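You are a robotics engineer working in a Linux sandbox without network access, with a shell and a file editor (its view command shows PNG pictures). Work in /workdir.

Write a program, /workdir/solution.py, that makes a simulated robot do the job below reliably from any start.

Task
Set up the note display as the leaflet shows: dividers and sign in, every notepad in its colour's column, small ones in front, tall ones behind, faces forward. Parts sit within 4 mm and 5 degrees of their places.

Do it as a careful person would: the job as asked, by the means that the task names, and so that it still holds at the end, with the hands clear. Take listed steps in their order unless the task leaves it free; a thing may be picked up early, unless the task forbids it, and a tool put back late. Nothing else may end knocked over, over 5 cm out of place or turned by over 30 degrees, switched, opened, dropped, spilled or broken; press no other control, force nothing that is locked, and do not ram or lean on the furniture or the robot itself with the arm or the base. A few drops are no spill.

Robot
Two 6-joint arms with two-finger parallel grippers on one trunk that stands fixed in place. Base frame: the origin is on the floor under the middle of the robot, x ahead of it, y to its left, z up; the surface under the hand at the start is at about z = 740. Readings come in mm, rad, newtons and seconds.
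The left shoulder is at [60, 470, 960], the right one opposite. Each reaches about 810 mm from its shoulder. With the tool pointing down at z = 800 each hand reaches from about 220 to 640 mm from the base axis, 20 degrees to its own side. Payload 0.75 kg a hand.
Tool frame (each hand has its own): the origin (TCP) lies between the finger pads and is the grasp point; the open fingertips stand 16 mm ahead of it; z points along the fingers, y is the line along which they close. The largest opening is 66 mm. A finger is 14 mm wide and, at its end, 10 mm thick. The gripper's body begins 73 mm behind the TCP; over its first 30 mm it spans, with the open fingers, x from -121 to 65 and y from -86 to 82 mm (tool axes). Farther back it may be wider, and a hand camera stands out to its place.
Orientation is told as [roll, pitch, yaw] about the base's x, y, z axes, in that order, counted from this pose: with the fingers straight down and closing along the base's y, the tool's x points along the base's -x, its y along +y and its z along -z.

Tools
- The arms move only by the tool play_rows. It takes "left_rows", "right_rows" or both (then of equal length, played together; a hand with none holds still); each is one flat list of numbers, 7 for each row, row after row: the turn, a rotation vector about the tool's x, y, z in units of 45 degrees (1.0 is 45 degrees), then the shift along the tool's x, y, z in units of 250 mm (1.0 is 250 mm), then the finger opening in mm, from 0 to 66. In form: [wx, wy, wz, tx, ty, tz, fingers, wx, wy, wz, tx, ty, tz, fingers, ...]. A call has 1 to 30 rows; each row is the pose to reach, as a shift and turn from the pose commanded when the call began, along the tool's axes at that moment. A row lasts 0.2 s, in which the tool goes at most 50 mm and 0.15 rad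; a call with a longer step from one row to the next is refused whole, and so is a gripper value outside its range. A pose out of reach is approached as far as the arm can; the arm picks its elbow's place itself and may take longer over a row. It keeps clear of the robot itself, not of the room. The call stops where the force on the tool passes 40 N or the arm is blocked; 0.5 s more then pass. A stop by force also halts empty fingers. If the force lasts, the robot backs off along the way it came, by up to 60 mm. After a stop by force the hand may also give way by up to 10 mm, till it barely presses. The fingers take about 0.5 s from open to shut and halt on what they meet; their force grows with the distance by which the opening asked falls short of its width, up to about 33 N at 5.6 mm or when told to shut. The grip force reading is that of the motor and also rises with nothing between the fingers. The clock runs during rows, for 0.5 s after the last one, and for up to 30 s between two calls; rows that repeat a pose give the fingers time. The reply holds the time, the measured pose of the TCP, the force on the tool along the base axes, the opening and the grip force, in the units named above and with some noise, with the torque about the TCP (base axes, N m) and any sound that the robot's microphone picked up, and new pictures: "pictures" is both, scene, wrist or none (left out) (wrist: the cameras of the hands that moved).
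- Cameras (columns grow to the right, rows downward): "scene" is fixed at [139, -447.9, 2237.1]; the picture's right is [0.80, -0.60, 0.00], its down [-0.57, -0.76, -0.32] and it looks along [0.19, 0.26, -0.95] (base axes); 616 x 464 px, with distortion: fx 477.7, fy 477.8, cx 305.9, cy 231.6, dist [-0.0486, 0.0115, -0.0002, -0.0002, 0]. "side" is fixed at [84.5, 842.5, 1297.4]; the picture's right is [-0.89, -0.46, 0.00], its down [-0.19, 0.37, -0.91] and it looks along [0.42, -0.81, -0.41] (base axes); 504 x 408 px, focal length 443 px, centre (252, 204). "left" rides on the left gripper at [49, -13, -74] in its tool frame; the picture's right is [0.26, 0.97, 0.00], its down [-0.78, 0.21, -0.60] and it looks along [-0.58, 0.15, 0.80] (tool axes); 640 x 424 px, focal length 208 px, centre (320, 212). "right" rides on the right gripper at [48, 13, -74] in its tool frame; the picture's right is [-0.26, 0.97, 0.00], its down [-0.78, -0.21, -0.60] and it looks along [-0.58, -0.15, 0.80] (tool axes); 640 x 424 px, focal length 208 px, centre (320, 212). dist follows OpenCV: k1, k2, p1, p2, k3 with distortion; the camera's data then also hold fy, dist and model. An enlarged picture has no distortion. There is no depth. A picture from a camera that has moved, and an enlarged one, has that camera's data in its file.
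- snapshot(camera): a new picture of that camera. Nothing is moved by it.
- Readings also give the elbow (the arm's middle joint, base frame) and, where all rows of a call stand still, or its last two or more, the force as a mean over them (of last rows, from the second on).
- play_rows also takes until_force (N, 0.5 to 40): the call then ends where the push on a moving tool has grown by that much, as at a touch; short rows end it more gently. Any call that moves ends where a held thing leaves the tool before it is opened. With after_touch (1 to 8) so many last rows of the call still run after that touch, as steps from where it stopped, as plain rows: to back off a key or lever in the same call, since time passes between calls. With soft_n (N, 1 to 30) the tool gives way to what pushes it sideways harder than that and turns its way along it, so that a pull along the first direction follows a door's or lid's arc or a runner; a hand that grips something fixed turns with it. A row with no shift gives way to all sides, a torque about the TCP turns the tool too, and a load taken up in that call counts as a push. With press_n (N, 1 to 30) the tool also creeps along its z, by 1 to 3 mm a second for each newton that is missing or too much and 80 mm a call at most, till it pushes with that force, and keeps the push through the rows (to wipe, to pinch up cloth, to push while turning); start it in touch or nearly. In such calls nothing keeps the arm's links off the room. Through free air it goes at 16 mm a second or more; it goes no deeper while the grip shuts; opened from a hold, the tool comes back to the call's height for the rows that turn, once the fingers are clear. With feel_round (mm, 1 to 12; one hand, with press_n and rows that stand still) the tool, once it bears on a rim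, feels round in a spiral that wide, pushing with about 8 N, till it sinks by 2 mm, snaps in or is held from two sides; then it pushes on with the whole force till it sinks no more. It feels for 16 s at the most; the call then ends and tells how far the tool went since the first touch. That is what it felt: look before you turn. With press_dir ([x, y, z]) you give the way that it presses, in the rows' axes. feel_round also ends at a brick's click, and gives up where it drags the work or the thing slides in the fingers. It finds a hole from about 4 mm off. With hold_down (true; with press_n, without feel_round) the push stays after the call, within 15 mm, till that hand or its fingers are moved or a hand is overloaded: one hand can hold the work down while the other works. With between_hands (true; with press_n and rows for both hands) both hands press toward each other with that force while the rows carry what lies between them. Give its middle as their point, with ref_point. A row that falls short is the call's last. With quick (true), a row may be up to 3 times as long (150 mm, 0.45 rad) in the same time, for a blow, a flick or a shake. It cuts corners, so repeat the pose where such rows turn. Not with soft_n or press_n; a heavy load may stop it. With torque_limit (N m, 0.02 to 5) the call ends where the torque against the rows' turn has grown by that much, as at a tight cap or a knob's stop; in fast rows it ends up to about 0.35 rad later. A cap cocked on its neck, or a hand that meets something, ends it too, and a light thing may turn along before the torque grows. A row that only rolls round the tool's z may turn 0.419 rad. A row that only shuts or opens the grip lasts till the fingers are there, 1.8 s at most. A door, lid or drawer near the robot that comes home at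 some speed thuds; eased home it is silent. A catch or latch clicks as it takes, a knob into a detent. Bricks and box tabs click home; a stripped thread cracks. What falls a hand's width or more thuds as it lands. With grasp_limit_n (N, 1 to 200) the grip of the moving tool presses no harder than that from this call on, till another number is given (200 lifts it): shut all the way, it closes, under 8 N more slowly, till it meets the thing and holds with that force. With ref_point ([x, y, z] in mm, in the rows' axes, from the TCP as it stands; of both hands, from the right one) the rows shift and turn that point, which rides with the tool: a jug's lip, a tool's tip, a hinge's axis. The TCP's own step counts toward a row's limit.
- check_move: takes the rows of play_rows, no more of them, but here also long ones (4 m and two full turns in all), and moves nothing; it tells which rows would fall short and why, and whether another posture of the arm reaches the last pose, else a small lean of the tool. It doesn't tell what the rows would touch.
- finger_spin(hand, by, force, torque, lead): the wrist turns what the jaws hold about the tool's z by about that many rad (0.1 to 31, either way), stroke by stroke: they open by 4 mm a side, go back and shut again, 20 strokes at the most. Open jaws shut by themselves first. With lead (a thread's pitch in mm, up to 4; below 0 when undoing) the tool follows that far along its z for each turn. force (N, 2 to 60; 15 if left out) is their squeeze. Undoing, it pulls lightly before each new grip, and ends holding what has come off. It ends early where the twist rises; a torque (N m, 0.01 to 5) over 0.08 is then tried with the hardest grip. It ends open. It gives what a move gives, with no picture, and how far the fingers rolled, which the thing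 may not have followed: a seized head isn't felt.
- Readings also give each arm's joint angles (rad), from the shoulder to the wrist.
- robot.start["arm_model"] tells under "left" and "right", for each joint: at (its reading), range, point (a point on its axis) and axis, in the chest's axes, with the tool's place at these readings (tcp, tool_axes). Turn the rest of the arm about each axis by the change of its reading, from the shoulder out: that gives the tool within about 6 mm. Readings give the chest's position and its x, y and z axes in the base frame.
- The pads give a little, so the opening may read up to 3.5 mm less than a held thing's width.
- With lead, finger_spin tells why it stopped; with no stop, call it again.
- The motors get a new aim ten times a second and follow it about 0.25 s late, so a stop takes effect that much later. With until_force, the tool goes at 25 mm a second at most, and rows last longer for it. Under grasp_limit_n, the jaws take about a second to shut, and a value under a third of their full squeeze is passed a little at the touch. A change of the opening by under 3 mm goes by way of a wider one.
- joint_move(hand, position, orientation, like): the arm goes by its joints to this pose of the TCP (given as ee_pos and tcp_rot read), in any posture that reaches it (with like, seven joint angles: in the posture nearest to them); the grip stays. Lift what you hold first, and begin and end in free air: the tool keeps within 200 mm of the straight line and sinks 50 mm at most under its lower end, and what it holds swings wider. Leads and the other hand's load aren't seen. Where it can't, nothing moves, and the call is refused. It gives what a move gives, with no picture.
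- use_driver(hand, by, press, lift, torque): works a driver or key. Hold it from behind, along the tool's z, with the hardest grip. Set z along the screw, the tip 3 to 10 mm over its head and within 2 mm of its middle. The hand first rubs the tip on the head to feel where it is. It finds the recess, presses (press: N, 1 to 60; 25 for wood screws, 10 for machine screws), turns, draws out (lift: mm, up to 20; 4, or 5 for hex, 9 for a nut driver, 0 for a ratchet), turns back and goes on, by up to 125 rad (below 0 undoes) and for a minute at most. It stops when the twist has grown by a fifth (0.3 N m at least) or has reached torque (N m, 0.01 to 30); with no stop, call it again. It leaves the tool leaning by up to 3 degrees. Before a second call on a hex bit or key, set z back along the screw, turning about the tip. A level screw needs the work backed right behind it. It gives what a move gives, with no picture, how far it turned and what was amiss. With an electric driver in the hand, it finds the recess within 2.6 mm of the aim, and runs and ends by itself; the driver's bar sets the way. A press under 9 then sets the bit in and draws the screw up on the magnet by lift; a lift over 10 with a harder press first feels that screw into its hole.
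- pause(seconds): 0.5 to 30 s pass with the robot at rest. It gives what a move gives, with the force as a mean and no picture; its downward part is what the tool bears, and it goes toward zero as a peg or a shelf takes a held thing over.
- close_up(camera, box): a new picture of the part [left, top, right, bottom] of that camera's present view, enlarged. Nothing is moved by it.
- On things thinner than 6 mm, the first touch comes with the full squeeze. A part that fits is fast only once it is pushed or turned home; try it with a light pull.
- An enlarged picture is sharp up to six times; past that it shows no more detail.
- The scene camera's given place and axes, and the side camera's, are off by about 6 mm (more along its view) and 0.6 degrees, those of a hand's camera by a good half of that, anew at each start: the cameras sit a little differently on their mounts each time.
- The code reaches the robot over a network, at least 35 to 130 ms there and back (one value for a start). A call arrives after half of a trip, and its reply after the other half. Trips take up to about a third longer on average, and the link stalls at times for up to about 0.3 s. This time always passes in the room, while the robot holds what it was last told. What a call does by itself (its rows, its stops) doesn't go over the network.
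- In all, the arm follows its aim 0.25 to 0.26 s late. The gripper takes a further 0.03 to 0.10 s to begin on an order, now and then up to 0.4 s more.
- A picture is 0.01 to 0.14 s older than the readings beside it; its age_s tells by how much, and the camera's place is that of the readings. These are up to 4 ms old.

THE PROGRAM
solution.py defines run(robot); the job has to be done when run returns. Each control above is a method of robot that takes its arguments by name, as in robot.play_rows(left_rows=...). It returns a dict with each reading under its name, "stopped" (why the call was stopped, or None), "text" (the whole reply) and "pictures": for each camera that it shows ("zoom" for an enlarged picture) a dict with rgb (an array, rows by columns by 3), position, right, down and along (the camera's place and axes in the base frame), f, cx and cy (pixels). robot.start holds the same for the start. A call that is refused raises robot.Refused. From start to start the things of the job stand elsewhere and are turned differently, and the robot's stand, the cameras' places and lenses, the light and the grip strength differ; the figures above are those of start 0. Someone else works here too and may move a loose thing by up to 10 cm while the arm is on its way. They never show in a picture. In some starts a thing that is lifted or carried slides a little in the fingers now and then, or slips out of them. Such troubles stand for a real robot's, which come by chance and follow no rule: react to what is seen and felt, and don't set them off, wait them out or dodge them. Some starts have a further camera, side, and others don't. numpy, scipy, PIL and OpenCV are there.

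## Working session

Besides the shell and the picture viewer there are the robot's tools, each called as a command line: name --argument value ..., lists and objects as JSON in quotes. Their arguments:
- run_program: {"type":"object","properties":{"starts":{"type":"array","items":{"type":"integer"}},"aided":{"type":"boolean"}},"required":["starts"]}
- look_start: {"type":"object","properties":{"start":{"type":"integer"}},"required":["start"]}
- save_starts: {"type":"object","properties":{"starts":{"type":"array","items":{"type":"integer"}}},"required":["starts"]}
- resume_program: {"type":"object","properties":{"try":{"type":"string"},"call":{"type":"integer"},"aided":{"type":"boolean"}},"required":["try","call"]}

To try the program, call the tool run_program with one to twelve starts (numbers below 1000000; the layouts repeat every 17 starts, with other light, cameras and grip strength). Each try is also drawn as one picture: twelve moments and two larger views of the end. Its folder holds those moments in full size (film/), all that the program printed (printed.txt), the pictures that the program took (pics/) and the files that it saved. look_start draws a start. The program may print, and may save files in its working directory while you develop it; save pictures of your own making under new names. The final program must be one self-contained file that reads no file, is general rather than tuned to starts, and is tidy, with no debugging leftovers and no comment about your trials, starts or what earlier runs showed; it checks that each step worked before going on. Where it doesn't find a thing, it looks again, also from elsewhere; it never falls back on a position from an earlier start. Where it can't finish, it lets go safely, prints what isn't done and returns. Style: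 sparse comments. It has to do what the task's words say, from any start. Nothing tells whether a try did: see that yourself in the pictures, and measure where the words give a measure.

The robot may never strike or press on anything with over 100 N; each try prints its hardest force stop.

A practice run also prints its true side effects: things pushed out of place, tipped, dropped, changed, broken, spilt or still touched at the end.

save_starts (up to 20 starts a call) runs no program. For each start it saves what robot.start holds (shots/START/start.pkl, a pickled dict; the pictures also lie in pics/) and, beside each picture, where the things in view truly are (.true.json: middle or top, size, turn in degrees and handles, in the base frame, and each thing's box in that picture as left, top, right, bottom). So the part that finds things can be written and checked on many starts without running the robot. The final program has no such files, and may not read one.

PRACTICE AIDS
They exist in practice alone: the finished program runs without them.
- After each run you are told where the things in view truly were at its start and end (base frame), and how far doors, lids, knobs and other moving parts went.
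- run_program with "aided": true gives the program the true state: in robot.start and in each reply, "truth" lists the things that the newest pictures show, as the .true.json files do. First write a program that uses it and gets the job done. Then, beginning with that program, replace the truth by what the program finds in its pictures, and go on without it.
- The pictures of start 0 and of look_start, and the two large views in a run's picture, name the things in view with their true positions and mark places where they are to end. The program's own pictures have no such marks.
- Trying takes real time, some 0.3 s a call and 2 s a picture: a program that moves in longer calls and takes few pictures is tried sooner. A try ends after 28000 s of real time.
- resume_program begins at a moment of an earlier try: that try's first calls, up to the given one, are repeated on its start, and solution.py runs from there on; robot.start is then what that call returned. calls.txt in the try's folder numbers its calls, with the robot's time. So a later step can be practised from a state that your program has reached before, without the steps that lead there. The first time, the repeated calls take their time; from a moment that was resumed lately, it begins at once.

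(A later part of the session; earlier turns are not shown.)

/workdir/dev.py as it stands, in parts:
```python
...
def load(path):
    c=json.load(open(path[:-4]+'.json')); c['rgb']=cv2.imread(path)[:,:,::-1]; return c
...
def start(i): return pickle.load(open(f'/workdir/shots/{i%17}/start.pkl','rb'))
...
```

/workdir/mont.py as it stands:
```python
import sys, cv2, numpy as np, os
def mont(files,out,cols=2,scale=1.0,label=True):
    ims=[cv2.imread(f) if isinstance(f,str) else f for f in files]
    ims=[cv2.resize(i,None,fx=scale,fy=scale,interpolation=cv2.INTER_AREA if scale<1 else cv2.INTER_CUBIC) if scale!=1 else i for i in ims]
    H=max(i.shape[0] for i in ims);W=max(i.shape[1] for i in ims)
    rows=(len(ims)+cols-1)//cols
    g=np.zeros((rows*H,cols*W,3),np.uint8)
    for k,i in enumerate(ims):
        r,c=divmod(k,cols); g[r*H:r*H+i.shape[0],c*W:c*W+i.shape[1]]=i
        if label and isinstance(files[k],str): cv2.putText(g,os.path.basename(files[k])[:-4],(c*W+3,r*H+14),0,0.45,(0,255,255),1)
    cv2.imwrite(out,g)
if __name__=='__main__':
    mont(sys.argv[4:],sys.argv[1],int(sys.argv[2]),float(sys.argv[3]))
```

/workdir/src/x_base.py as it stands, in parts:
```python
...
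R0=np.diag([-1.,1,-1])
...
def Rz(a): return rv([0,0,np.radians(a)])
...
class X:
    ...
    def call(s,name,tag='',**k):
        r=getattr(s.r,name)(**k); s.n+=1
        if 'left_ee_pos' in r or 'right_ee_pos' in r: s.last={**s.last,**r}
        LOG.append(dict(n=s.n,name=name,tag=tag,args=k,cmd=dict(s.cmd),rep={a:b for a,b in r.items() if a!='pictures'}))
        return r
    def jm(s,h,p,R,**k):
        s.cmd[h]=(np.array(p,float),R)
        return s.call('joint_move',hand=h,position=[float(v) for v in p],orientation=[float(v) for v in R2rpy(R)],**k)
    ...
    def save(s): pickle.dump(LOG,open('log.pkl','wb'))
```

```bash
cd /workdir; cat src/c_vision.py src/d_kin.py
```

```text
# ---------------------------------------------------------------- pictures

PAINT = {
    'wood': (150, 115, 75), 'rack': (105, 72, 38), 'case': (105, 113, 125), 'floor': (42, 40, 38),
    'hole': (40, 27, 15), 'white': (205, 203, 198), 'finger': (35, 35, 35), 'print': (60, 32, 26),
    'yellow': (190, 180, 75), 'blue': (115, 170, 195), 'green': (145, 190, 125), 'pink': (215, 125, 130),
}
CHROMA = np.eye(3) - 1 / 3


class View:
    """A picture and the frame of the camera that took it."""

    def __init__(self, picture, camera):
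        self.camera, self.f = camera, float(picture['f'])
        self.centre = np.array([picture['cx'], picture['cy']]) - .5
        rgb = np.ascontiguousarray(picture['rgb'][:, :, :3])
        if picture.get('dist') is not None:
            K = np.array([[self.f, 0, self.centre[0]], [0, self.f, self.centre[1]], [0, 0, 1]])
            rgb = cv2.undistort(rgb, K, np.array(picture['dist'], float))
        self.size = np.array(rgb.shape[1::-1])
        self.image = cv2.GaussianBlur(rgb.astype(np.float32), (0, 0), .7)
        self._gaps = None

    def project(self, local):
        return local[..., :2] / np.maximum(local[..., 2:], 1e-3) * self.f + self.centre

    def pixel(self, points):
        return self.project(apply(inv(self.camera.world()), points))

    def rays(self, px):
        return np.c_[(px - self.centre) / self.f, np.ones(len(px))] @ self.camera.world()[:3, :3].T

    def inside(self, px, margin=3):
        return ((px > margin) & (px < self.size - 1 - margin)).all(-1)

    def colours(self, px):
        grid = px.reshape(len(px), -1, 2).astype(np.float32)
        got = cv2.remap(self.image, grid[..., 0], grid[..., 1], cv2.INTER_LINEAR, borderMode=cv2.BORDER_REPLICATE)
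        return got.reshape(px.shape[:-1] + (3,))

    def gaps(self):
        """For 16 directions of rising brightness, and 8 without sign, the distance to the next such edge."""
        if self._gaps is None:
            soft = np.log(cv2.GaussianBlur(self.image, (0, 0), .7) + 15)
            gx, gy = (cv2.Sobel(soft, cv2.CV_32F, *d) / 8 for d in ((1, 0), (0, 1)))
            best = (gx ** 2 + gy ** 2).argmax(2)[..., None]
            dx, dy = (np.take_along_axis(g, best, 2)[..., 0] for g in (gx, gy))
            sign = np.where(dx * gx.sum(2) + dy * gy.sum(2) < 0, -1, 1)
            dx, dy = dx * sign, dy * sign
            edge = cv2.Canny((dx * 4000).astype(np.int16), (dy * 4000).astype(np.int16), 50, 100, L2gradient=True) > 0
            angle = np.arctan2(dy, dx)
            maps = [cv2.distanceTransform((~(edge & (np.cos(angle - k * np.pi / 8) > .945))).astype(np.uint8),
                                          cv2.DIST_L2, 3) for k in range(16)]
            maps += [np.minimum(maps[k], maps[k + 8]) for k in range(8)]
            self._gaps = np.pad(np.minimum(np.array(maps) * 4, 255).astype(np.uint8), ((0, 0), (1, 1), (1, 1)),
                                constant_values=255)
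        return self._gaps


def cast(origin, rays, bodies):
    """Where rays first meet the bodies: distance in ray lengths, body, solid and the face's normal."""
    n = len(rays)
    depth, body, solid, normal = np.full(n, np.inf), np.full(n, -1), np.zeros(n, int), np.tile(UP, (n, 1))
    for b, node in enumerate(bodies):
        W, shape = node.world(), node.shape
        o, d = apply(inv(W), origin), rays @ W[:3, :3] + 1e-12
        t0, t1 = (shape.lo - o) / d, (shape.hi - o) / d
        near = np.flatnonzero(np.maximum(np.minimum(t0, t1).max(1), 0) <= np.maximum(t0, t1).min(1))
        if not len(near):
            continue
        planes = shape.planes
        slope = (d[near] @ planes[..., :3].reshape(-1, 3).T).reshape((len(near),) + planes.shape[:2]) + 1e-12
        t = -(planes[..., :3] @ o + planes[..., 3]) / slope
        entering = np.where(slope < 0, t, -np.inf)
        enter = entering.max(2)
        enter[(enter > np.where(slope > 0, t, np.inf).min(2)) | (enter < 0)] = np.inf
        k = enter.argmin(1)
        rows = np.arange(len(near))
        closer = enter[rows, k] < depth[near]
        rows, k, hit = rows[closer], k[closer], near[closer]
        depth[hit], body[hit], solid[hit] = enter[rows, k], b, k
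        normal[hit] = planes[k, entering[rows, k].argmax(1), :3] @ W[:3, :3].T
    return depth, body, solid, normal


def stuff_at(bodies, body, solid):
    names = [None if b < 0 else bodies[b].shape.solids[s].stuff for b, s in zip(body, solid)]
    return np.array([str(bodies[b].colour if n == 'paper' else n) for b, n in zip(body, names)], dtype='U8')


class Marks:
    """The points on the bodies' edges that a view should show, and the change of colour expected across each."""

    def __init__(self, view, bodies, spacing=5., only=None):
        self.view, self.bodies = view, bodies
        C = view.camera.world()
        eye, found = C[:3, 3], []
        for b, node in enumerate(bodies):
            if only is not None and node not in only:
                continue
            s, M = node.shape, inv(C) @ node.world()
            local, ray = apply(M, s.at), s.at - inv(M)[:3, 3]
            px = view.project(local)
            length = norm(view.project(local + s.step @ M[:3, :3].T) - px, axis=1)
            ok = (s.drawn & (local[:, 2] > 15) & view.inside(px, 6) & (length * local[:, 2] > .25 * view.f)
                  & (np.minimum((ray * s.side_a).sum(1), (ray * s.side_b).sum(1)) < 0))
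            i = np.flatnonzero(ok)
            i = i[np.diff(np.floor(np.cumsum(np.r_[spacing / 2, length[i]]) / spacing)) > 0]
            found.append(np.c_[np.full(len(i), b), i, s.at[i], s.step[i]])
        found = np.vstack(found)
        self.body, self.index = found[:, 0].astype(int), found[:, 1].astype(int)
        self.at, self.step = found[:, 2:5], found[:, 5:]
        self.update()
        rays = view.rays(self.px)
        self.keep((cast(eye, rays, bodies)[0] - self.depth) * norm(rays, axis=1) > -.6)
        sides = []
        for s in (-1.5, 1.5):
            rays = view.rays(self.px + s * self.normal)
            depth, body, solid, normal = cast(eye, rays, bodies)
            stuff = stuff_at(bodies, body, solid)
            ground = eye + rays * ((TABLE - eye[2]) / np.minimum(rays[:, 2], -1e-6))[:, None]
            stuff[(body < 0) & (norm(ground - self.world, axis=1) < 110)] = 'wood'
            paint = np.log(np.array([PAINT.get(n, (np.nan,) * 3) for n in stuff]).reshape(-1, 3))
            sides.append((stuff, normal, paint + .3 * (np.clip(normal[:, 2:], -.5, 1) - 1), depth))
        (sa, na, pa, da), (sb, nb, pb, db) = sides
        own = np.array([bodies[b].shape.solids[bodies[b].shape.owner[i]].stuff for b, i in zip(self.body, self.index)])
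        flat = (sa == sb) & ((na * nb).sum(1) > .9)
        hidden = (sa == 'mask') | (sb == 'mask') | (((sa == 'finger') | (sb == 'finger')) & (own != 'finger'))
        self.change = np.nan_to_num(pb - pa)
        self.change[(sa == sb) & (np.abs(na[:, 2] - nb[:, 2]) < .5)] = 0
        self.change[sa == 'finger'], self.change[sb == 'finger'] = 1, -1
        self.keep(~hidden & ~(flat & (np.abs(np.minimum(da, 1e5) - np.minimum(db, 1e5)) < 8))
                  & ~((sa == 'finger') & (sb == 'finger')))

    def keep(self, which):
        for name in ('body', 'index', 'at', 'step', 'world', 'depth', 'px', 'normal', 'change'):
            if hasattr(self, name):
                setattr(self, name, getattr(self, name)[which])

    def update(self):
        W = np.array([node.world() for node in self.bodies])[self.body]
        self.world = np.einsum('nij,nj->ni', W[:, :3, :3], self.at) + W[:, :3, 3]
        local = apply(inv(self.view.camera.world()), self.world)
        self.depth, self.px = local[:, 2], self.view.project(local)
        along = self.view.pixel(self.world + .1 * np.einsum('nij,nj->ni', W[:, :3, :3], self.step)) - self.px
        self.normal = along[:, ::-1] * [-1, 1] / norm(along, axis=1, keepdims=True)

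    def motion(self, free):
        """How far each point moves in the picture for each free way of the frames."""
        view, columns = self.view, []
        C = view.camera.world()
        for node, L in free:
            W = node.world()
            sign = np.array([b.under(node) for b in self.bodies], float)[self.body] - view.camera.under(node)
            w, v = (W[:3, :3] @ L[:3]).T, (W[:3, :3] @ L[3:]).T
            columns.append((np.cross(w[None], (self.world - W[:3, 3])[:, None]) + v) * sign[:, None, None])
        d = np.concatenate(columns, 1) @ C[:3, :3]
        return (view.f * d[..., :2] - (self.px - view.centre)[:, None] * d[..., 2:]) / self.depth[:, None, None]

    def edges(self, reach):
        """The edges that cross each point's normal: their offsets and how well they suit."""
        s = np.arange(-reach - 3, reach + 3.1, .5)
        line = self.px[:, None] + s[:, None] * self.normal[:, None]
        along = self.normal[:, None, ::-1] * [1, -1]
        strip = sum(self.view.colours(line + a * along) for a in (-2, -1, 0, 1, 2)) / 5
        slope = norm(strip[:, 2:] - strip[:, :-2], axis=2)
        a, b, c = slope[:, 2:-4], slope[:, 3:-3], slope[:, 4:-2]
        offset = s[4:-4] + .25 * np.clip((c - a) / np.maximum(2 * b - a - c, 1e-6), -1, 1)
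        change = np.log((strip[:, 7:-1] + 10) / (strip[:, 1:-7] + 10))
        strength = b / (strip[:, 4:-4].mean(2) + 15)
        weight = np.where((b >= a) & (b > c) & (strength > .015), strength / (strength + .06), 0)
        scale = CHROMA + .6 / 3
        seen, meant = change @ scale, (self.change @ scale)[:, None]
        size = norm(meant, axis=2)
        agree = (seen * meant).sum(2) / (norm(seen, axis=2) * size + 1e-9)
        weight *= np.where(size > .05, np.clip(.55 + .7 * agree, .05, 1), .7) * self.view.inside(line[:, 4:-4], 2)
        best = np.argsort(-weight, 1)[:, :5]
        return np.take_along_axis(offset, best, 1), np.take_along_axis(weight, best, 1)


class Fit:
    """Moves free frames, each with its spread, till the bodies' edges lie on those of the views."""

    def __init__(self, views, bodies, free, only=None):
        self.views, self.bodies, self.free, self.only = views, bodies, free, only
        self.rest = [node.T.copy() for node, L in free]
        self.cuts = np.cumsum([0] + [L.shape[1] for node, L in free])
        self.d = np.zeros(self.cuts[-1])
        self.score, self.share, self.count = 0., {}, {}
        self.cov = np.eye(len(self.d))

    def set(self, d):
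        self.d = d
        for (node, L), T, a, b in zip(self.free, self.rest, self.cuts, self.cuts[1:]):
            node.T = T @ twist(L @ d[a:b])

    def marks(self, spacing):
        found = [Marks(view, self.bodies, spacing, self.only) for view in self.views]
        return [m for m in found if len(m.px)]

    def guesses(self, count=4, tries=6000, spacing=9., width=1.3):
        """The best few values of the free frames by distance to edges of like direction, with their scores."""
        marks = self.marks(spacing)
        if not marks:
            return []
        rng = np.random.default_rng(0)
        parts = []
        for m in marks:
            m.keep(rng.permutation(len(m.px))[:350])
            bright = m.change.mean(1)
            turned = np.arctan2(m.normal[:, 1], m.normal[:, 0]) + np.pi * (bright < 0)
            kind = np.round(turned / (np.pi / 8)).astype(int) % 16
            parts.append((m, m.motion(self.free), np.where(np.abs(bright) > .25, kind, 16 + kind % 8)))
        J = np.concatenate([j for m, j, kind in parts])
        gain, axes = np.linalg.eigh(np.einsum('nki,nli->kl', J, J) / len(J))
        gain = np.sqrt(np.maximum(gain, 1e-9))

        def rate(D, radius):
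            table = np.exp(-.5 * (np.arange(256) / 4 / radius) ** 2).astype(np.float32)
            total = 0
            for m, j, kind in parts:
                gaps = m.view.gaps()
                x, y = (np.clip(m.px[:, i] + 1.5 + (D - self.d) @ j[..., i].T, 0, m.view.size[i] + 1).astype(np.int32)
                        for i in (0, 1))
                total = total + table[gaps[kind, y, x]].sum(1)
            return total / len(J) - .002 * (D ** 2).sum(1)

        radius = np.clip(gain.max() / 5, 1.5, 5)
        D = self.d + rng.normal(size=(tries, len(gain))) * width * np.minimum(1, gain / radius) @ axes.T
        while True:
            order = np.argsort(-rate(D, radius))[:600]
            kept = []
            for d in D[order]:
                if all(norm((d - k) @ axes * gain) > 2.2 * radius for k in kept):
                    kept.append(d)
                    if len(kept) == 3 * count:
                        break
            if radius < 1.3:
                kept = np.array(kept[:count])
                return list(zip(rate(kept, radius), kept))
            step = np.minimum(.7 * radius / gain, .6)
            D = np.vstack([k + np.vstack([0 * k, rng.normal(size=(200, len(gain))) * step @ axes.T]) for k in kept])
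            radius *= .72

    def refine(self, reaches=(6, 3), spacing=5.):
        for reach in reaches:
            marks = self.marks(spacing)
            if not marks:
                self.score, self.share, self.count = 0., {}, {}
                return self
            J = np.concatenate([np.einsum('nki,ni->nk', m.motion(self.free), m.normal) for m in marks])
            offset, weight = (np.concatenate(a) for a in zip(*(m.edges(reach) for m in marks)))
            noise = np.concatenate([np.hypot(.6, .2 * m.view.f / m.depth) for m in marks])
            step = np.zeros(len(self.d))
            for wide in np.r_[np.linspace(reach * .45, 0, 7), 0, 0]:
                miss = offset - (J @ step)[:, None]
                sigma = np.hypot(noise, wide)
                like = weight * np.exp(-.5 * (miss / sigma[:, None]) ** 2)
                like /= like.sum(1, keepdims=True) + .12
                w = 1 / (2.5 * sigma) ** 2
                H = J.T @ (J * (w * like.sum(1))[:, None]) + np.eye(len(step))
                step += np.linalg.solve(H, J.T @ (w * (like * miss).sum(1)) - self.d - step)
            self.set(self.d + step)
        body, hit = np.concatenate([m.body for m in marks]), like.sum(1)
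        self.cov, self.score = np.linalg.inv(H), hit.mean()
        self.count = {self.bodies[b]: int((body == b).sum()) for b in set(body)}
        self.share = {self.bodies[b]: hit[body == b].mean() for b in set(body)}
        return self

    def search(self, count=3, **options):
        results = []
        for d in [self.d] + [d for rating, d in self.guesses(count, **options)]:
            self.set(d)
            self.refine((5, 3), 9.)
            results.append((self.score - .002 * self.d @ self.d, self.d))
        self.set(max(results, key=lambda r: r[0])[1])
        return self.refine((4, 3))

    def spread_of(self, node):
        k = [n for n, L in self.free].index(node)
        a, b = self.cuts[k:k + 2]
        return self.free[k][1] @ np.linalg.cholesky(self.cov[a:b, a:b])


# ---------------------------------------------------------------- the arms' joints

DOWN = np.diag([-1., 1., -1.])
JOINTS = [0, 1, 3, 4, 5, 6]


def tool_pose(reading, hand):
    return pose(Rotation.from_euler('xyz', reading[hand + '_tcp_rot']).as_matrix() @ DOWN, reading[hand + '_ee_pos'])


def nearest_turn(M):
    u, _, v = np.linalg.svd(M)
    return u @ v


class Joints:
    def __init__(self, start, hand):
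        model = start['arm_model'][hand]
        self.at, self.range, self.axis, point = (np.array(model[k], float)[JOINTS] for k in ('at', 'range', 'axis', 'point'))
        chest = pose(nearest_turn(np.array(start['chest axes']).T), start['chest position'])
        self.point = apply(chest, point)
        self.axis = self.axis @ chest[:3, :3].T / norm(self.axis, axis=1, keepdims=True)
        self.tool = chest @ pose(nearest_turn(np.array(model['tool_axes']).T), model['tcp'])
        self.shoulder = self.point[1]
        self.wrist = apply(inv(self.tool), self.point[4])

    def forward(self, q):
        """The tool's pose, and its turn and shift (base axes) for each joint."""
        R, p, axes, points = np.eye(3), np.zeros(3), [], []
        for angle, axis, point in zip(q - self.at, self.axis, self.point):
            axes.append(R @ axis)
            points.append(R @ point + p)
            R = R @ rot(axis * angle)
            p = points[-1] - R @ point
        T, axes = pose(R, p) @ self.tool, np.array(axes)
        return T, np.c_[axes, np.cross(axes, T[:3, 3] - points)].T

    def solve(self, T, q):
        for _ in range(40):
            now, J = self.forward(q)
            miss = gap(now, T)
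            if norm(miss * WEIGHTS) < .003:
                break
            J = J * WEIGHTS[:, None]
            step = np.linalg.solve(J.T @ J + 4 * np.eye(6), J.T @ (miss * WEIGHTS))
            q = q + step / max(1, np.abs(step).max() / .3)
        return q

    def stretch(self, T):
        return norm(apply(T, self.wrist) - self.shoulder)


WEIGHTS = np.array([200, 200, 200, 1, 1, 1.])


def gap(A, B):
    """The turn and shift from one pose to another, in base axes."""
    return np.r_[rotvec(B[:3, :3] @ A[:3, :3].T), B[:3, 3] - A[:3, 3]]


def moved(T, by):
    return pose(rot(by[:3]) @ T[:3, :3], T[:3, 3] + by[3:])
```

```bash
cd /workdir; cat src/b_model_param.py src/x_base.py dev.py; python3 -c "
import pickle;print(pickle.load(open('G.pkl','rb')))"
```

```text
TABLE = 740.
G=dict(P=88,S=6.2,T=6,xf=-75.5,a0=-56,b1=-42.7,a1=-16.4,b2=-3,a2=23.6,b3=37,xb=68,hf=32,h0=26,h1=47,h2=68,h3=92,f1=8,f2=28,f3=48,hb=172,s0=38,s1=93,s2=106,xk=18,hw=107,sw=101,hx=12,sx=6.5,hh=170,hl=140,
 pw=38,px0=-5,px1=3.5,pz0=1,pz_s=51,pz_q=76,pz_t=102,hw2=39.5,hx0=3.6,hx1=4.4,hz_s=52,hz_q=77,hz_t=103,ht_s=75,ht_q=100,ht_t=132,
 rl=120,rw=50,rh=24,rsx=6.5,rsy=41,dt=2.5,dl=68.5,d0=50,d1=105,d2=118,dk=19,dg=-68.5,drl=78,drw=45,drh=24,st=2,sl=100,sh=85,srl=110,srw=18,srh=24,
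 fx0=-5,fx1=5,fy0=0,fy1=1.5,fz=16,gx0=-24,gx1=19,gy0=4.6,gy1=25)
def shapes(G):
    g=type('G',(),G); W=2*g.P-g.S/2; O=W+g.T; xi=g.xf+g.T; S={}
    s=[box((g.xf,xi),(-O,O),(0,g.hf),'case'),box((g.xb,g.xb+g.T),(-O,O),(0,g.hb),'case'),box((xi,g.xb),(-W,W),(0,g.f1),'floor')]
    for k in(-1,1):
        s.append(Solid([(x,k*y,z) for x,z in((xi,0),(xi,g.s0),(g.xk,g.s1),(g.xb,g.s2),(g.xb,0)) for y in(W,O)],'case'))
        s.append(box((g.xb+g.T,g.xb+g.T+g.sx),(k*g.sw,k*g.hw),(g.hl,g.hh),'case'))
    s.append(box((g.xb+g.T+g.sx,g.xb+g.T+g.hx),(-g.hw,g.hw),(g.hl,g.hh),'case'))
    for c in range(4):
        y=(W-c*g.P,W-c*g.P-g.P+g.S)
        for x,h in(((xi,g.a0),g.h0),((g.b1,g.a1),g.h1),((g.b2,g.a2),g.h2),((g.b3,g.xb),g.h3)): s.append(box(x,y,(g.f1,h),'case'))
        for x,h in(((g.a1,g.b2),g.f2),((g.a2,g.b3),g.f3)): s.append(box(x,y,(g.f1,h),'floor'))
    s.append(box((g.xf-.3,g.xf),(-W,W),(5,g.hf-3),'label',False))
    S['display']=Shape(s)
    for n,k in(('small','s'),('square','q'),('tall','t')):
        S[n]=Shape([box((G['px0'+k],G['px1'+k]),(-g.pw,g.pw),(g.pz0,G['pz_'+k]),'paper'),box((G['hx'+k]-.2,G['hx'+k]+.2),(-G['hw'+k],G['hw'+k]),(G['hz_'+k],G['ht_'+k]),'white')])
    S['rack']=Shape([box((-g.rl,g.rl2),(-g.rw,g.rw),(0,g.rh),'rack')]+[box((x+g.rs0,x+g.rs1),(-g.rsy,g.rsy),(g.rh-1,g.rh+.05),'hole') for x in range(-100,101,40)])
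    S['divider']=Shape([Solid([(x,y,z) for x in(-g.dt,g.dt) for y,z in((g.dg,0),(g.dg,g.d0),(g.dk,g.d1),(g.dl,g.d2),(g.dl,0))],'white')])
    S['drack']=Shape([box((-g.drw,g.drw),(-g.drl,g.drl2),(0,g.drh),'rack')])
    S['sign']=Shape([box((-g.st,g.st),(-g.sl,g.sl),(0,g.sh),'white'),box((-g.st-.1,-g.st),(-g.sl,g.sl),(0,g.sh),'print',False)])
    S['srack']=Shape([box((-g.srw,g.srw2),(-g.srl,g.srl),(0,g.srh),'rack')])
    for k in(-1,1):
        S['finger%d'%k]=Shape([Solid([(x,k*y,g.fz) for x in(g.fx0,g.fx1) for y in(g.fy0,g.fy1)]+[(x,k*y,-36) for x in(g.gx0,g.gx1) for y in(g.gy0,g.gy1)],'finger'),
          Solid([(x,k*y,z) for z,xs,ys in((-34,(-25,20),(3.5,26)),(-45,(-31,27),(4,29)),(-74,(-31,28),(6,29))) for x in xs for y in ys],'mask',False)])
    return S
import numpy as np, cv2, pickle
from scipy.spatial.transform import Rotation as Rot
R0=np.diag([-1.,1,-1])
def rv(v): return Rot.from_rotvec(v).as_matrix()
def lg(R): return Rot.from_matrix(R).as_rotvec()
def Rx(a): return rv([np.radians(a),0,0])
def Ry(a): return rv([0,np.radians(a),0])
def Rz(a): return rv([0,0,np.radians(a)])
def rpy2R(r): return Rot.from_euler('xyz',r).as_matrix()@R0
def R2rpy(R): return Rot.from_matrix(R@R0).as_euler('xyz')
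LOG=[]
class X:
    def __init__(s,robot):
        s.r=robot; s.last=robot.start; s.cmd={}; s.op={}
        for h in('left','right'):
            s.cmd[h]=s.meas(h); s.op[h]=66
        s.n=0
    def meas(s,h): return np.array(s.last[h+'_ee_pos']),rpy2R(s.last[h+'_tcp_rot'])
    def call(s,name,tag='',**k):
        r=getattr(s.r,name)(**k); s.n+=1
        if 'left_ee_pos' in r or 'right_ee_pos' in r: s.last={**s.last,**r}
        LOG.append(dict(n=s.n,name=name,tag=tag,args=k,cmd=dict(s.cmd),rep={a:b for a,b in r.items() if a!='pictures'}))
        return r
    def jm(s,h,p,R,**k):
        s.cmd[h]=(np.array(p,float),R)
        return s.call('joint_move',hand=h,position=[float(v) for v in p],orientation=[float(v) for v in R2rpy(R)],**k)
    def go(s,h,p=None,R=None,op=None,step=30,astep=0.12,hold=1,tag='',**k):
        p0,Ra=s.cmd[h]; p=p0 if p is None else np.array(p,float); R=Ra if R is None else R
        if op is not None: s.op[h]=op
        d=Ra.T@(p-p0); w=lg(Ra.T@R)
        n=int(max(1,np.ceil(np.linalg.norm(d)/step),np.ceil(np.linalg.norm(w)/astep)))
        if n+hold>30:
            s.go(h,(p+p0)/2,Ra@rv(w/2),step=step,astep=astep,hold=0); return s.go(h,p,R,step=step,astep=astep,hold=hold,tag=tag,**k)
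        rows=[]
        for i in list(range(1,n+1))+[n]*hold: rows+=list(w*i/n/(np.pi/4))+list(d*i/n/250)+[s.op[h]]
        s.cmd[h]=(p,R)
        r=s.call('play_rows',tag=tag,**{h+'_rows':[float(v) for v in rows]},**k)
        pm,Rm=s.meas(h)
        print(s.n,tag,h,'cmd',np.round(p,1),'err',np.round(pm-p,1),np.round(np.degrees(lg(Rm@R.T)),2),'F',r[h+'_ft_force'],'op',r[h+'_opening'],r['stopped'])
        return r
    def save(s): pickle.dump(LOG,open('log.pkl','wb'))
import json,pickle,glob,os,sys,time
for f in ('a_geom','b_model_param','c_vision'): exec(open(f'/workdir/src/{f}.py').read())
from mont import mont
def load(path):
    c=json.load(open(path[:-4]+'.json')); c['rgb']=cv2.imread(path)[:,:,::-1]; return c
def campose(c):
    R=np.array([c['right'],c['down'],c['along']]).T; u,_,v=np.linalg.svd(R); return pose(u@v,c['position'])
def draw(view,bodies,sc=2,only=None,gamma=.7,spacing=4):
    im=(255*(np.clip(view.image[:,:,::-1],0,255)/255)**gamma).astype(np.uint8); im=cv2.resize(im,None,fx=sc,fy=sc,interpolation=cv2.INTER_CUBIC)
    m=Marks(view,bodies,spacing,only)
    if len(m.px):
        o,w=m.edges(3); ok=((np.abs(o)<1.2)&(w>.1)).any(1)
        for p,k in zip(m.px,ok): cv2.circle(im,tuple(int(v) for v in np.round(((p+.5)*sc-.5)*16)),14,(0,255,0) if k else (0,0,255),-1,cv2.LINE_AA,4)
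    return im
def truth(start):
    th={}
    for f in glob.glob(f'/workdir/shots/{start%17}/pics/*.true.json'):
        for t in json.load(open(f))['things']: th[(t['name'],tuple(t['centre']))]=t
    th=list(th.values()); pads=[t for t in th if 'pad' in t['name']]; out={}
    for n,sel in(('L',[t for t in pads if t['centre'][1]>-100]),('R',[t for t in pads if t['centre'][1]<-100])):
        p=np.array(sorted(t['centre'] for t in sel)); d=p[-1]-p[0]; out[n]=shift(*p.mean(0)[:2],740)@turn(z=np.degrees(np.arctan2(d[1],d[0])))
    dv=[t for t in th if 'div' in t['name']]; out['V']=shift(*np.mean([t['centre'] for t in dv],0)[:2],740)@turn(z=dv[0]['yaw'])
    s=[t for t in th if 'sign' in t['name']][0]; out['S']=shift(*s['centre'][:2],740)@turn(z=s['yaw']+90)
    return out
def world(S,tr,D):
    B={}; B['D']=Node(D,None,S['display'])
    for n,cols in(('L','pink blue green yellow blue pink'),('R','yellow green pink blue green yellow')):
        B[n]=Node(tr[n],None,S['rack'])
        for i,c in enumerate(cols.split()):
            B[n+str(i)]=Node(shift(-100+40*i,0,6),B[n],S[('small','square','tall')[i//2]]); B[n+str(i)].colour=c
    B['V']=Node(tr['V'],None,S['drack'])
    for i in range(3): B['V%d'%i]=Node(shift(-30+30*i,0,6),B['V'],S['divider'])
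    B['S']=Node(tr['S'],None,S['srack']); B['S0']=Node(shift(0,0,6),B['S'],S['sign'])
    return B
R0=np.diag([-1.,1,-1])
def toolpose(r,h): return pose(Rotation.from_euler('xyz',r[h+'_tcp_rot']).as_matrix()@R0,r[h+'_ee_pos'])
def start(i): return pickle.load(open(f'/workdir/shots/{i%17}/start.pkl','rb'))
def hand(S,T,M,op):
    tool=Node(T); cam=Node(M.copy(),tool); fs=[Node(shift(0,k*op/2,0),tool,S['finger%d'%k]) for k in(-1,1)]
    return tool,cam,fs
def ba(G,groups,keys,reaches,sig=3.):
    # groups: list of (views[(view,bodies)], free)
    G=dict(G); g0=np.array([G[k] for k in keys],float); g=g0.copy()
    fits=[Fit([],[],free) for vs,free in groups]
    Sd=[lite({**G,k:G[k]+1}) for k in keys]; S00=lite(G)
    for reach in reaches:
        S=shapes(G)
        dS={}
        for n,s in S.items():
            off=np.cumsum([0]+[len(q.points) for q in s.solids])[s.owner]; i,j,t=s.source.T; i=i.astype(int)+off; j=j.astype(int)+off
            P=np.vstack([q.points for q in s.solids]); dP=np.stack([d[n]-S00[n] for d in Sd],1)
            dS[n]=(dP,i,j,t); s.name=n
        data=[]
        for (vs,free),f in zip(groups,fits):
            JJ=[];oo=[];ww=[];nn=[]
            for v,bodies in vs:
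                for b in bodies: b.shape=S[b.shape.name]
                m=Marks(v,bodies,5.)
                if not len(m.px): continue
                Jp=np.einsum('nki,ni->nk',m.motion(free),m.normal); C=v.camera.world(); d=np.zeros((len(m.px),len(keys),3))
                for b in set(m.body):
                    s=m.body==b; dP,i,j,t=dS[bodies[b].shape.name]; k=m.index[s]
                    d[s]=(dP[i[k]]*(1-t[k])[:,None,None]+dP[j[k]]*t[k][:,None,None])@bodies[b].world()[:3,:3].T@C[:3,:3]
                Jg=np.einsum('nki,ni->nk',(v.f*d[...,:2]-(m.px-v.centre)[:,None]*d[...,2:])/m.depth[:,None,None],m.normal)
                o,w=m.edges(reach); JJ.append(np.c_[Jg*sig,Jp]);oo.append(o);ww.append(w);nn.append(np.hypot(.6,.15*v.f/m.depth))
            data.append([np.concatenate(a) for a in(JJ,oo,ww,nn)])
        K=len(keys); cuts=np.cumsum([K]+[len(f.d) for f in fits]); x0=np.r_[(g-g0)/sig,np.concatenate([f.d for f in fits])]; st=np.zeros(len(x0))
        for wide in np.r_[np.linspace(reach*.45,0,7),0,0]:
            H=np.eye(len(x0)); b=-x0-st; sc=[]
            for (J,o,w,n),a,e in zip(data,cuts,cuts[1:]):
                ix=np.r_[0:K,a:e]; miss=o-(J@st[ix])[:,None]; s=np.hypot(n,wide); like=w*np.exp(-.5*(miss/s[:,None])**2); like/=like.sum(1,keepdims=True)+.12
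                ww=1/(2.5*s)**2; H[np.ix_(ix,ix)]+=J.T@(J*(ww*like.sum(1))[:,None]); b[ix]+=J.T@(ww*(like*miss).sum(1)); sc.append(like.sum(1).mean())
            st+=np.linalg.solve(H,b)
        g=g+st[:K]*sig; G.update(zip(keys,g.tolist()))
        for f,a,e in zip(fits,cuts,cuts[1:]): f.set(f.d+st[a:e])
        print('reach',reach,np.round(sc,3),flush=True)
    sd=np.sqrt(np.diag(np.linalg.inv(H)))[:K]*sig
    print(' '.join(f'{k}={G[k]:.1f}'+('?' if s>.5 else '') for k,s in zip(keys,sd)))
    S=shapes(G)
    for n,s in S.items(): s.name=n
    for vs,free in groups:
        for v,bodies in vs:
            for b in bodies: b.shape=S[b.shape.name]
    return G
def named(G):
    S=shapes(G)
    for n,s in S.items(): s.name=n
    return S
exec(open('/workdir/src/d_kin.py').read()); np.set_printoptions(suppress=True,linewidth=200)

def lite(G):
    ns=dict(np=np,itertools=itertools,Solid=lambda p,*a:np.array(p,float),box=lambda x,y,z,*a:np.array(list(itertools.product(x,y,z)),float),Shape=lambda s:np.vstack(s))
    exec(open('/workdir/src/b_model_param.py').read(),ns); return ns['shapes'](G)
G=pickle.load(open('/workdir/G.pkl','rb'))
def runpics(run):
    """pairs each logged call that returned wrist pictures with its files"""
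    L=pickle.load(open(run+'/log.pkl','rb')); files=sorted(glob.glob(run+'/pics/*.png')); files=[f for f in files if not os.path.basename(f).startswith('000')]
    out=[]
    for e in L:
        if e['name'] in('snapshot','close_up') or e['args'].get('pictures')=='wrist': out.append((e,files.pop(0)))
    return out
{'P': 88.10178570054443, 'S': 6.041079910788366, 'T': 6.2687136024216334, 'xf': -75.95688672270478, 'a0': -56.81932638162661, 'b1': -43.70502641273085, 'a1': -16.785066779364495, 'b2': -3.6979881618611095, 'a2': 23.211671750640384, 'b3': 36.30787587562043, 'xb': 68, 'hf': 31.733556510703174, 'h0': 29.32828805390834, 'h1': 49.121854269184816, 'h2': 69.03635211517789, 'h3': 93.60295959525193, 'f1': 10.390297106167882, 'f2': 29.762688272429195, 'f3': 49.873206499303386, 'hb': 172.0793967316451, 's0': 39.48451146109909, 's1': 91.4006226170625, 's2': 106.96106080439641, 'xk': 20.385723012973774, 'hw': 106.79063908472216, 'sw': 100.98369386587538, 'hx': 10.711153561784672, 'sx': 5.6649340892120135, 'hh': 172.12878698728915, 'hl': 144.18814985989013, 'pw': 38.03909064438022, 'pz0': 1, 'pz_s': 51.83952837497976, 'pz_q': 76.6468570056986, 'pz_t': 101.54212840778702, 'hz_s': 52.133888889729356, 'hz_q': 77.7224356067, 'hz_t': 103.96208507763848, 'ht_s': 75.73068959469782, 'ht_q': 100.83686168970131, 'ht_t': 132.35128382029686, 'rl': 117.87621480354925, 'rw': 47.92569551569285, 'rh': 23.320797242921373, 'rsy': 41.70505340084617, 'dt': 2.4036433426926904, 'dl': 67.60523651396336, 'd0': 45.06272943945145, 'd1': 104.07706300361754, 'd2': 116.71195974162964, 'dk': 11.123556970369194, 'dg': -68.20087997417346, 'drl': 76.03488595193355, 'drw': 42.92836089786304, 'drh': 21.01020799730005, 'st': 1.9884762175264046, 'sl': 99.56775603388772, 'sh': 84.18972238683683, 'srl': 109.90012038379554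, 'srw': 24.887914230875648, 'srh': 19.26086103710324, 'fx0': -5, 'fx1': 5, 'fy0': -0.13191881823797869, 'fy1': 1.7059562532334538, 'fz': 16, 'gx0': -23, 'gx1': 16, 'gy0': 5.065596580307459, 'gy1': 26.95261705171225, 'px0s': -4.690556607171764, 'px1s': 4.454466212294678, 'hxs': 2.3380170172172012, 'hws': 39.852707872993086, 'px0q': -4.664896516425006, 'px1q': 4.424538774195743, 'hxq': 2.168925635653576, 'hwq': 39.7197070901191, 'px0t': -4.6273857565102094, 'px1t': 4.289630642224001, 'hxt': 4.948810084913386, 'hwt': 39.73948179308074, 'rl2': 121.92610552626245, 'rs0': -7.062283810895431, 'rs1': 8.461849751885511, 'srw2': 24.96737696097466, 'drl2': 79.01562530446081}
```

View /workdir/start0/pics/000_scene.png

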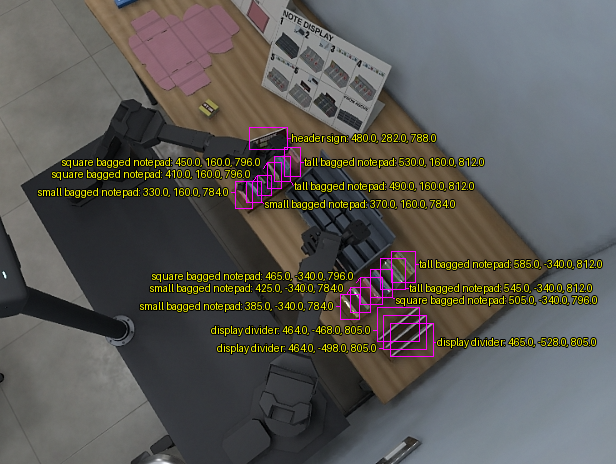

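```bash
cd /workdir; ls shots/0 shots/0/pics runs runs/006_start3 runs/006_start3/pics | head -120; cat shots/0/pics/*scene.true.json | head -c 1500; echo; python3 -c "
import pickle;s=pickle.load(open('shots/0/start.pkl','rb'));print(s.keys());print(s['arm_model']);print(s['text'])"
```

```text
runs:
002_start3
003_start3
004_start14
004_start3
004_start4
005_start6
006_start14
006_start3
006_start4

runs/006_start3:
calls.txt
film
film.png
log.pkl
pics
printed.txt
solution.py

runs/006_start3/pics:
000_left.json
000_left.png
000_right.json
000_right.png
000_scene.json
000_scene.png
000_side.json
000_side.png
003_scene.json
003_scene.png
005_right.json
005_right.png
006_right.json
006_right.png
008_right.json
008_right.png
009_right.json
009_right.png
010_right.json
010_right.png
012_right.json
012_right.png
013_right.json
013_right.png
015_right.json
015_right.png
016_right.json
016_right.png
018_right.json
018_right.png
019_right.json
019_right.png
020_right.json
020_right.png
022_right.json
022_right.png
023_right.json
023_right.png
025_right.json
025_right.png
026_right.json
026_right.png
028_right.json
028_right.png
034_right.json
034_right.png
037_right.json
037_right.png
041_right.json
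041_right.png
048_right.json
048_right.png
052_right.json
052_right.png
055_right.json
055_right.png
062_right.json
062_right.png
066_right.json
066_right.png
070_right.json
070_right.png
076_right.json
076_right.png
080_right.json
080_right.png
086_right.json
086_right.png
091_right.json
091_right.png
097_right.json
097_right.png
102_right.json
102_right.png
109_left.json
109_left.png
110_left.json
110_left.png
112_left.json
112_left.png
113_left.json
113_left.png
115_left.json
115_left.png
116_left.json
116_left.png
117_left.json
117_left.png
118_left.json
118_left.png
120_left.json
120_left.png
121_left.json
121_left.png
122_left.json
122_left.png
124_left.json
124_left.png
125_left.json
{"time_s": 0.0, "things": [{"name": "small bagged notepad", "centre": [330.0, 160.0, 784.0], "size": [79.0, 10.0, 75.0], "yaw": -90.0, "tilt": 0, "foot_top_z": [746.0, 821.0], "box": [235, 181, 252, 208]}, {"name": "small bagged notepad", "centre": [370.0, 160.0, 784.0], "size": [79.0, 10.0, 75.0], "yaw": -90.0, "tilt": 0, "foot_top_z": [746.0, 821.0], "box": [246, 181, 261, 202]}, {"name": "square bagged notepad", "centre": [410.0, 160.0, 796.0], "size": [79.0, 10.0, 100.0], "yaw": -90.0, "tilt": 0, "foot_top_z": [746.0, 846.0], "box": [257, 175, 271, 195]}, {"name": "square bagged notepad", "centre": [450.0, 160.0, 796.0], "size": [79.0, 10.0, 100.0], "yaw": -90.0, "tilt": 0, "foot_top_z": [746.0, 846.0], "box": [267, 162, 281, 188]}, {"name": "tall bagged notepad", "centre": [490.0, 160.0, 812.0], "size": [79.0, 10.0, 132.0], "yaw": -90.0, "tilt": 0, "foot_top_z": [746.0, 878.0], "box": [274, 156, 290, 181]}, {"name": "tall bagged notepad", "centre": [530.0, 160.0, 812.0], "size": [79.0, 10.0, 132.0], "yaw": -90.0, "tilt": 0, "foot_top_z": [746.0, 878.0], "box": [284, 147, 300, 176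]}, {"name": "small bagged notepad", "centre": [385.0, -340.0, 784.0], "size": [79.0, 10.0, 75.0], "yaw": -90.0, "tilt": 0, "foot_top_z": [746.0, 821.0], "box": [340, 294, 359, 319]}, {"name": "small bagged notepad", "centre": [425.0, -340.0, 784.0], "size": [79.0, 10.0, 75.0], "yaw": -90.0, "tilt": 0, "foot_top_z": [746.0, 821.0], "box": [350, 287, 370, 312]}, {"name": "square bagged notepad", "
dict_keys(['stopped', 'text', 'clock', 'left_ee_pos', 'left_tcp_rot', 'left_ft_force', 'left_ft_torque', 'left_opening', 'left_finger_force', 'left_joint angles', 'left_elbow', 'right_ee_pos', 'right_tcp_rot', 'right_ft_force', 'right_ft_torque', 'right_opening', 'right_finger_force', 'right_joint angles', 'right_elbow', 'chest position', 'chest axes', 'pictures', 'arm_model'])
{'left': {'at': [0.95138, 0.52936, 0.0, 0.87581, 0.00052, 1.75144, 0.94963], 'range': [[-3.05433, 3.05433], [-1.81514, 1.22173], [0.0, 0.0], [0.03491, 3.10669], [-3.05433, 3.05433], [-1.8326, 2.19911], [-3.05433, 3.05433]], 'point': [[60.0, 470.0, -48.1], [60.0, 470.0, 0.0], [60.0, 470.0, 0.0], [177.8, 304.8, 228.9], [292.3, 144.2, 261.8], [349.5, 63.8, 278.3], [348.6, 65.1, 173.6]], 'axis': [[0.0, 0.0, -1.0], [0.8143, 0.5805, 0.0], [0.0, 0.0, 0.0], [0.8143, 0.5805, 0.0], [-0.5726, 0.8031, -0.1648], [0.8143, 0.5804, -0.0004], [0.0091, -0.012, 0.9999]], 'slides': [False, False, False, False, False, False, False], 'tcp': [347.8, 66.2, 78.6], 'tool_axes': [[-1.0, 0.001, 0.0083], [0.0011, 0.9999, 0.012], [-0.0083, 0.012, -0.9999]]}, 'right': {'at': [0.68138, 0.02025, 0.0, 1.44723, -0.00087, 1.68599, 0.67893], 'range': [[-3.05433, 3.05433], [-1.81514, 1.22173], [0.0, 0.0], [0.03491, 3.10669], [-3.05433, 3.05433], [-1.8326, 2.19911], [-3.05433, 3.05433]], 'point': [[60.0, -470.0, -48.0], [60.0, -470.0, 0.0], [60.0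, -470.0, 0.0], [111.0, -428.7, 298.7], [265.5, -303.4, 319.4], [342.7, -240.7, 329.7], [341.8, -241.6, 225.0]], 'axis': [[0.0, 0.0, 1.0], [-0.6299, 0.7767, 0.0], [0.0, 0.0, 0.0], [-0.6299, 0.7767, 0.0], [0.7725, 0.6265, 0.1032], [-0.6298, 0.7768, -0.0009], [-0.0085, -0.0081, -0.9999]], 'slides': [False, False, False, False, False, False, False], 'tcp': [341.1, -242.3, 130.0], 'tool_axes': [[-1.0, -0.0015, 0.0077], [-0.0016, 1.0, -0.0081], [-0.0077, -0.0081, -0.9999]]}}
clock: 0.0
left_ee_pos: [347.9, 66.2, 1038.6]
left_tcp_rot: [0.012, 0.009, 0.0]
left_ft_force: [0.8, 0.2, 0.5]
left_ft_torque: [0.01, -0.01, -0.01]
left_opening: 66.2
left_finger_force: 0.0
left_joint angles: [0.951, 0.529, 0.0, 0.876, 0.0, 1.752, 0.949]
left_elbow: [181.1, 303.5, 1190.2]
right_ee_pos: [341.2, -242.1, 1090.2]
right_tcp_rot: [-0.008, 0.007, 0.002]
right_ft_force: [0.5, 0.0, 0.5]
right_ft_torque: [0.0, 0.0, 0.02]
right_opening: 66.0
right_finger_force: 0.0
right_joint angles: [0.681, 0.021, 0.0, 1.447, -0.002, 1.686, 0.679]
right_elbow: [112.8, -433.0, 1257.9]
chest position: [-0.1, -0.1, 960.0]
chest axes: [[1.0, 0.0004, 0.0], [-0.0004, 1.0, 0.0], [0.0, 0.0, 1.0]]
```

```bash
cd /workdir; ls runs/004_start3/pics | head -40; for f in runs/004_start3/pics/*zoom.json; do cat $f; echo; done | head -5; python3 -c "
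import cv2,glob
for f in sorted(glob.glob('runs/004_start3/pics/*zoom.png')): print(f,cv2.imread(f).shape)"; sed -n 40,90p runs/004_start3/solution.py; cat runs/004_start3/calls.txt | head -30
```

```text
000_left.json
000_left.png
000_right.json
000_right.png
000_scene.json
000_scene.png
000_side.json
000_side.png
003_scene.json
003_scene.png
004_side.json
004_side.png
005_zoom.json
005_zoom.png
006_zoom.json
006_zoom.png
007_zoom.json
007_zoom.png
008_zoom.json
008_zoom.png
009_zoom.json
009_zoom.png
010_zoom.json
010_zoom.png
011_zoom.json
011_zoom.png
012_zoom.json
012_zoom.png
013_zoom.json
013_zoom.png
014_zoom.json
014_zoom.png
018_right.json
018_right.png
019_zoom.json
019_zoom.png
021_right.json
021_right.png
022_zoom.json
022_zoom.png
{"position": [184.6, -107.6, 1925.0], "right": [-0.0353, -0.9994, 0.0], "down": [-0.971, 0.0343, -0.2368], "along": [0.2367, -0.0083, -0.9716], "f": 1476.6, "cx": 346.1, "cy": 289.5, "age_s": 0.124}
{"position": [184.6, -107.6, 1925.0], "right": [-0.0353, -0.9994, 0.0], "down": [-0.971, 0.0343, -0.2368], "along": [0.2367, -0.0083, -0.9716], "f": 2253.2, "cx": -463.6, "cy": 464.6, "age_s": 0.121}
{"position": [184.6, -107.6, 1925.0], "right": [-0.0353, -0.9994, 0.0], "down": [-0.971, 0.0343, -0.2368], "along": [0.2367, -0.0083, -0.9716], "f": 1694.6, "cx": 753.1, "cy": 280.6, "age_s": 0.098}
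{"position": [184.6, -107.6, 1925.0], "right": [-0.0353, -0.9994, 0.0], "down": [-0.971, 0.0343, -0.2368], "along": [0.2367, -0.0083, -0.9716], "f": 1696.7, "cx": -48.4, "cy": 284.2, "age_s": 0.108}
{"position": [184.6, -107.6, 1925.0], "right": [-0.0353, -0.9994, 0.0], "down": [-0.971, 0.0343, -0.2368], "along": [0.2367, -0.0083, -0.9716], "f": 1907.4, "cx": 980.8, "cy": 261.1, "age_s": 0.108}
runs/004_start3/pics/005_zoom.png (462, 616, 3)
runs/004_start3/pics/006_zoom.png (462, 616, 3)
runs/004_start3/pics/007_zoom.png (462, 616, 3)
runs/004_start3/pics/008_zoom.png (462, 616, 3)
runs/004_start3/pics/009_zoom.png (462, 616, 3)
runs/004_start3/pics/010_zoom.png (408, 504, 3)
runs/004_start3/pics/011_zoom.png (408, 504, 3)
runs/004_start3/pics/012_zoom.png (408, 504, 3)
runs/004_start3/pics/013_zoom.png (408, 504, 3)
runs/004_start3/pics/014_zoom.png (408, 504, 3)
runs/004_start3/pics/019_zoom.png (424, 640, 3)
runs/004_start3/pics/022_zoom.png (424, 640, 3)
runs/004_start3/pics/025_zoom.png (424, 640, 3)
runs/004_start3/pics/029_zoom.png (424, 640, 3)
        return r
    def save(s): pickle.dump(LOG,open('log.pkl','wb'))
def proj(c,P):
    d=np.array(P,float)-c['position']; z=d@c['along']
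    return np.stack([d@c['right']/z*c['f']+c['cx'],d@c['down']/z*c['f']+c['cy']],-1)
def zoom(x,cam,c,pts,tag=''):
    u=proj(c,pts); H,W=c['rgb'].shape[:2]
    lo=np.clip(u.min(0),0,[W,H]);hi=np.clip(u.max(0),0,[W,H])
    try: return x.call('close_up',tag=tag,camera=cam,box=[int(lo[0]),int(lo[1]),int(hi[0]),int(hi[1])])
    except x.r.Refused as e: print(e)
def box(c,h): return [[c[0]+a*h[0],c[1]+b*h[1],z] for a in(-1,1) for b in(-1,1) for z in(740,740+h[2])]
def run(robot):
    x=X(robot); T=robot.start['truth']; 
    T=T['things'] if isinstance(T,dict) else T
    pads=np.array([t['centre'] for t in T if 'pad' in t['name']]); L=pads[pads[:,1]>-100].mean(0);Rr=pads[pads[:,1]<-100].mean(0)
    D=(L+Rr)/2; DV=np.mean([t['centre'] for t in T if 'div' in t['name']],0); S=[t['centre'] for t in T if 'sign' in t['name']][0]
    x.jm('left',[130,200,1100],Rz(-60)@R0); x.jm('right',[130,-200,1100],Rz(60)@R0)
    sc=x.call('snapshot',camera='scene')['pictures']['scene']; sd=x.call('snapshot',camera='side')['pictures']['side']
    for cam,c in(('scene',sc),('side',sd)):
        zoom(x,cam,c,box(D,(130,210,190)),'disp'); zoom(x,cam,c,box(DV,(100,100,130)),'div')
        zoom(x,cam,c,box(L,(140,70,140)),'L'); zoom(x,cam,c,box(Rr,(140,70,140)),'R'); zoom(x,cam,c,box(S,(130,70,100)),'S')
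    x.jm('left',[330,470,1100],R0)
    for p,R in (([330,D[1],1020],Ry(5)@R0),([D[0]-30,-300+D[1]+90,1020],Rz(90)@R0),([D[0]+30,-260+D[1]+90,1020],Rz(130)@R0),([D[0]-150,-260+D[1]+90,940],Rz(45)@Ry(-10)@R0)):
        x.jm('right',p,R); c=x.call('snapshot',camera='right')['pictures']['right']
        zoom(x,'right',c,box(D,(90,190,150)),'wdisp')
    x.save()
1 1.8 s joint_move
2 3.1 s joint_move
3 3.2 s snapshot
4 3.3 s snapshot
5 3.4 s close_up
6 3.5 s close_up
7 3.7 s close_up
8 3.8 s close_up
9 3.9 s close_up
10 4.0 s close_up
11 4.1 s close_up
12 4.2 s close_up
13 4.3 s close_up
14 4.4 s close_up
15 6.7 s joint_move
16 8.3 s joint_move
17 8.4 s snapshot
18 8.5 s close_up
19 10.8 s joint_move
20 10.9 s snapshot
21 11.0 s close_up
22 12.4 s joint_move
23 12.5 s snapshot
24 12.6 s close_up
25 14.7 s joint_move
26 14.8 s snapshot
27 14.9 s close_up
```

```bash
cd /workdir; cat src/x_base.py > solution.py; cat >> solution.py <<'E'
def proj(c,P):
    d=np.array(P,float)-c['position']; z=d@c['along']
    return np.stack([d@c['right']/z*c['f']+c['cx'],d@c['down']/z*c['f']+c['cy']],-1)
def zoom(x,cam,c,pts,tag=''):
    u=proj(c,pts); H,W=c['rgb'].shape[:2]
    lo=np.clip(u.min(0),0,[W,H]);hi=np.clip(u.max(0),0,[W,H])
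    try: return x.call('close_up',tag=tag,camera=cam,box=[int(lo[0]),int(lo[1]),int(hi[0]),int(hi[1])])
    except x.r.Refused as e: print(e)
def area(xs,ys,h): return [[a,b,z] for a in xs for b in ys for z in(740,740+h)]
def run(robot):
    x=X(robot)
    x.jm('left',[130,200,1100],Rz(-60)@R0); x.jm('right',[130,-200,1100],Rz(60)@R0)
    sc=x.call('snapshot',camera='scene')['pictures']['scene']
    zoom(x,'scene',sc,area((250,660),(10,420),100)); zoom(x,'scene',sc,area((360,660),(-390,110),150)); zoom(x,'scene',sc,area((270,690),(-680,-270),110))
    x.save()
E
```

```text
(no output)
```

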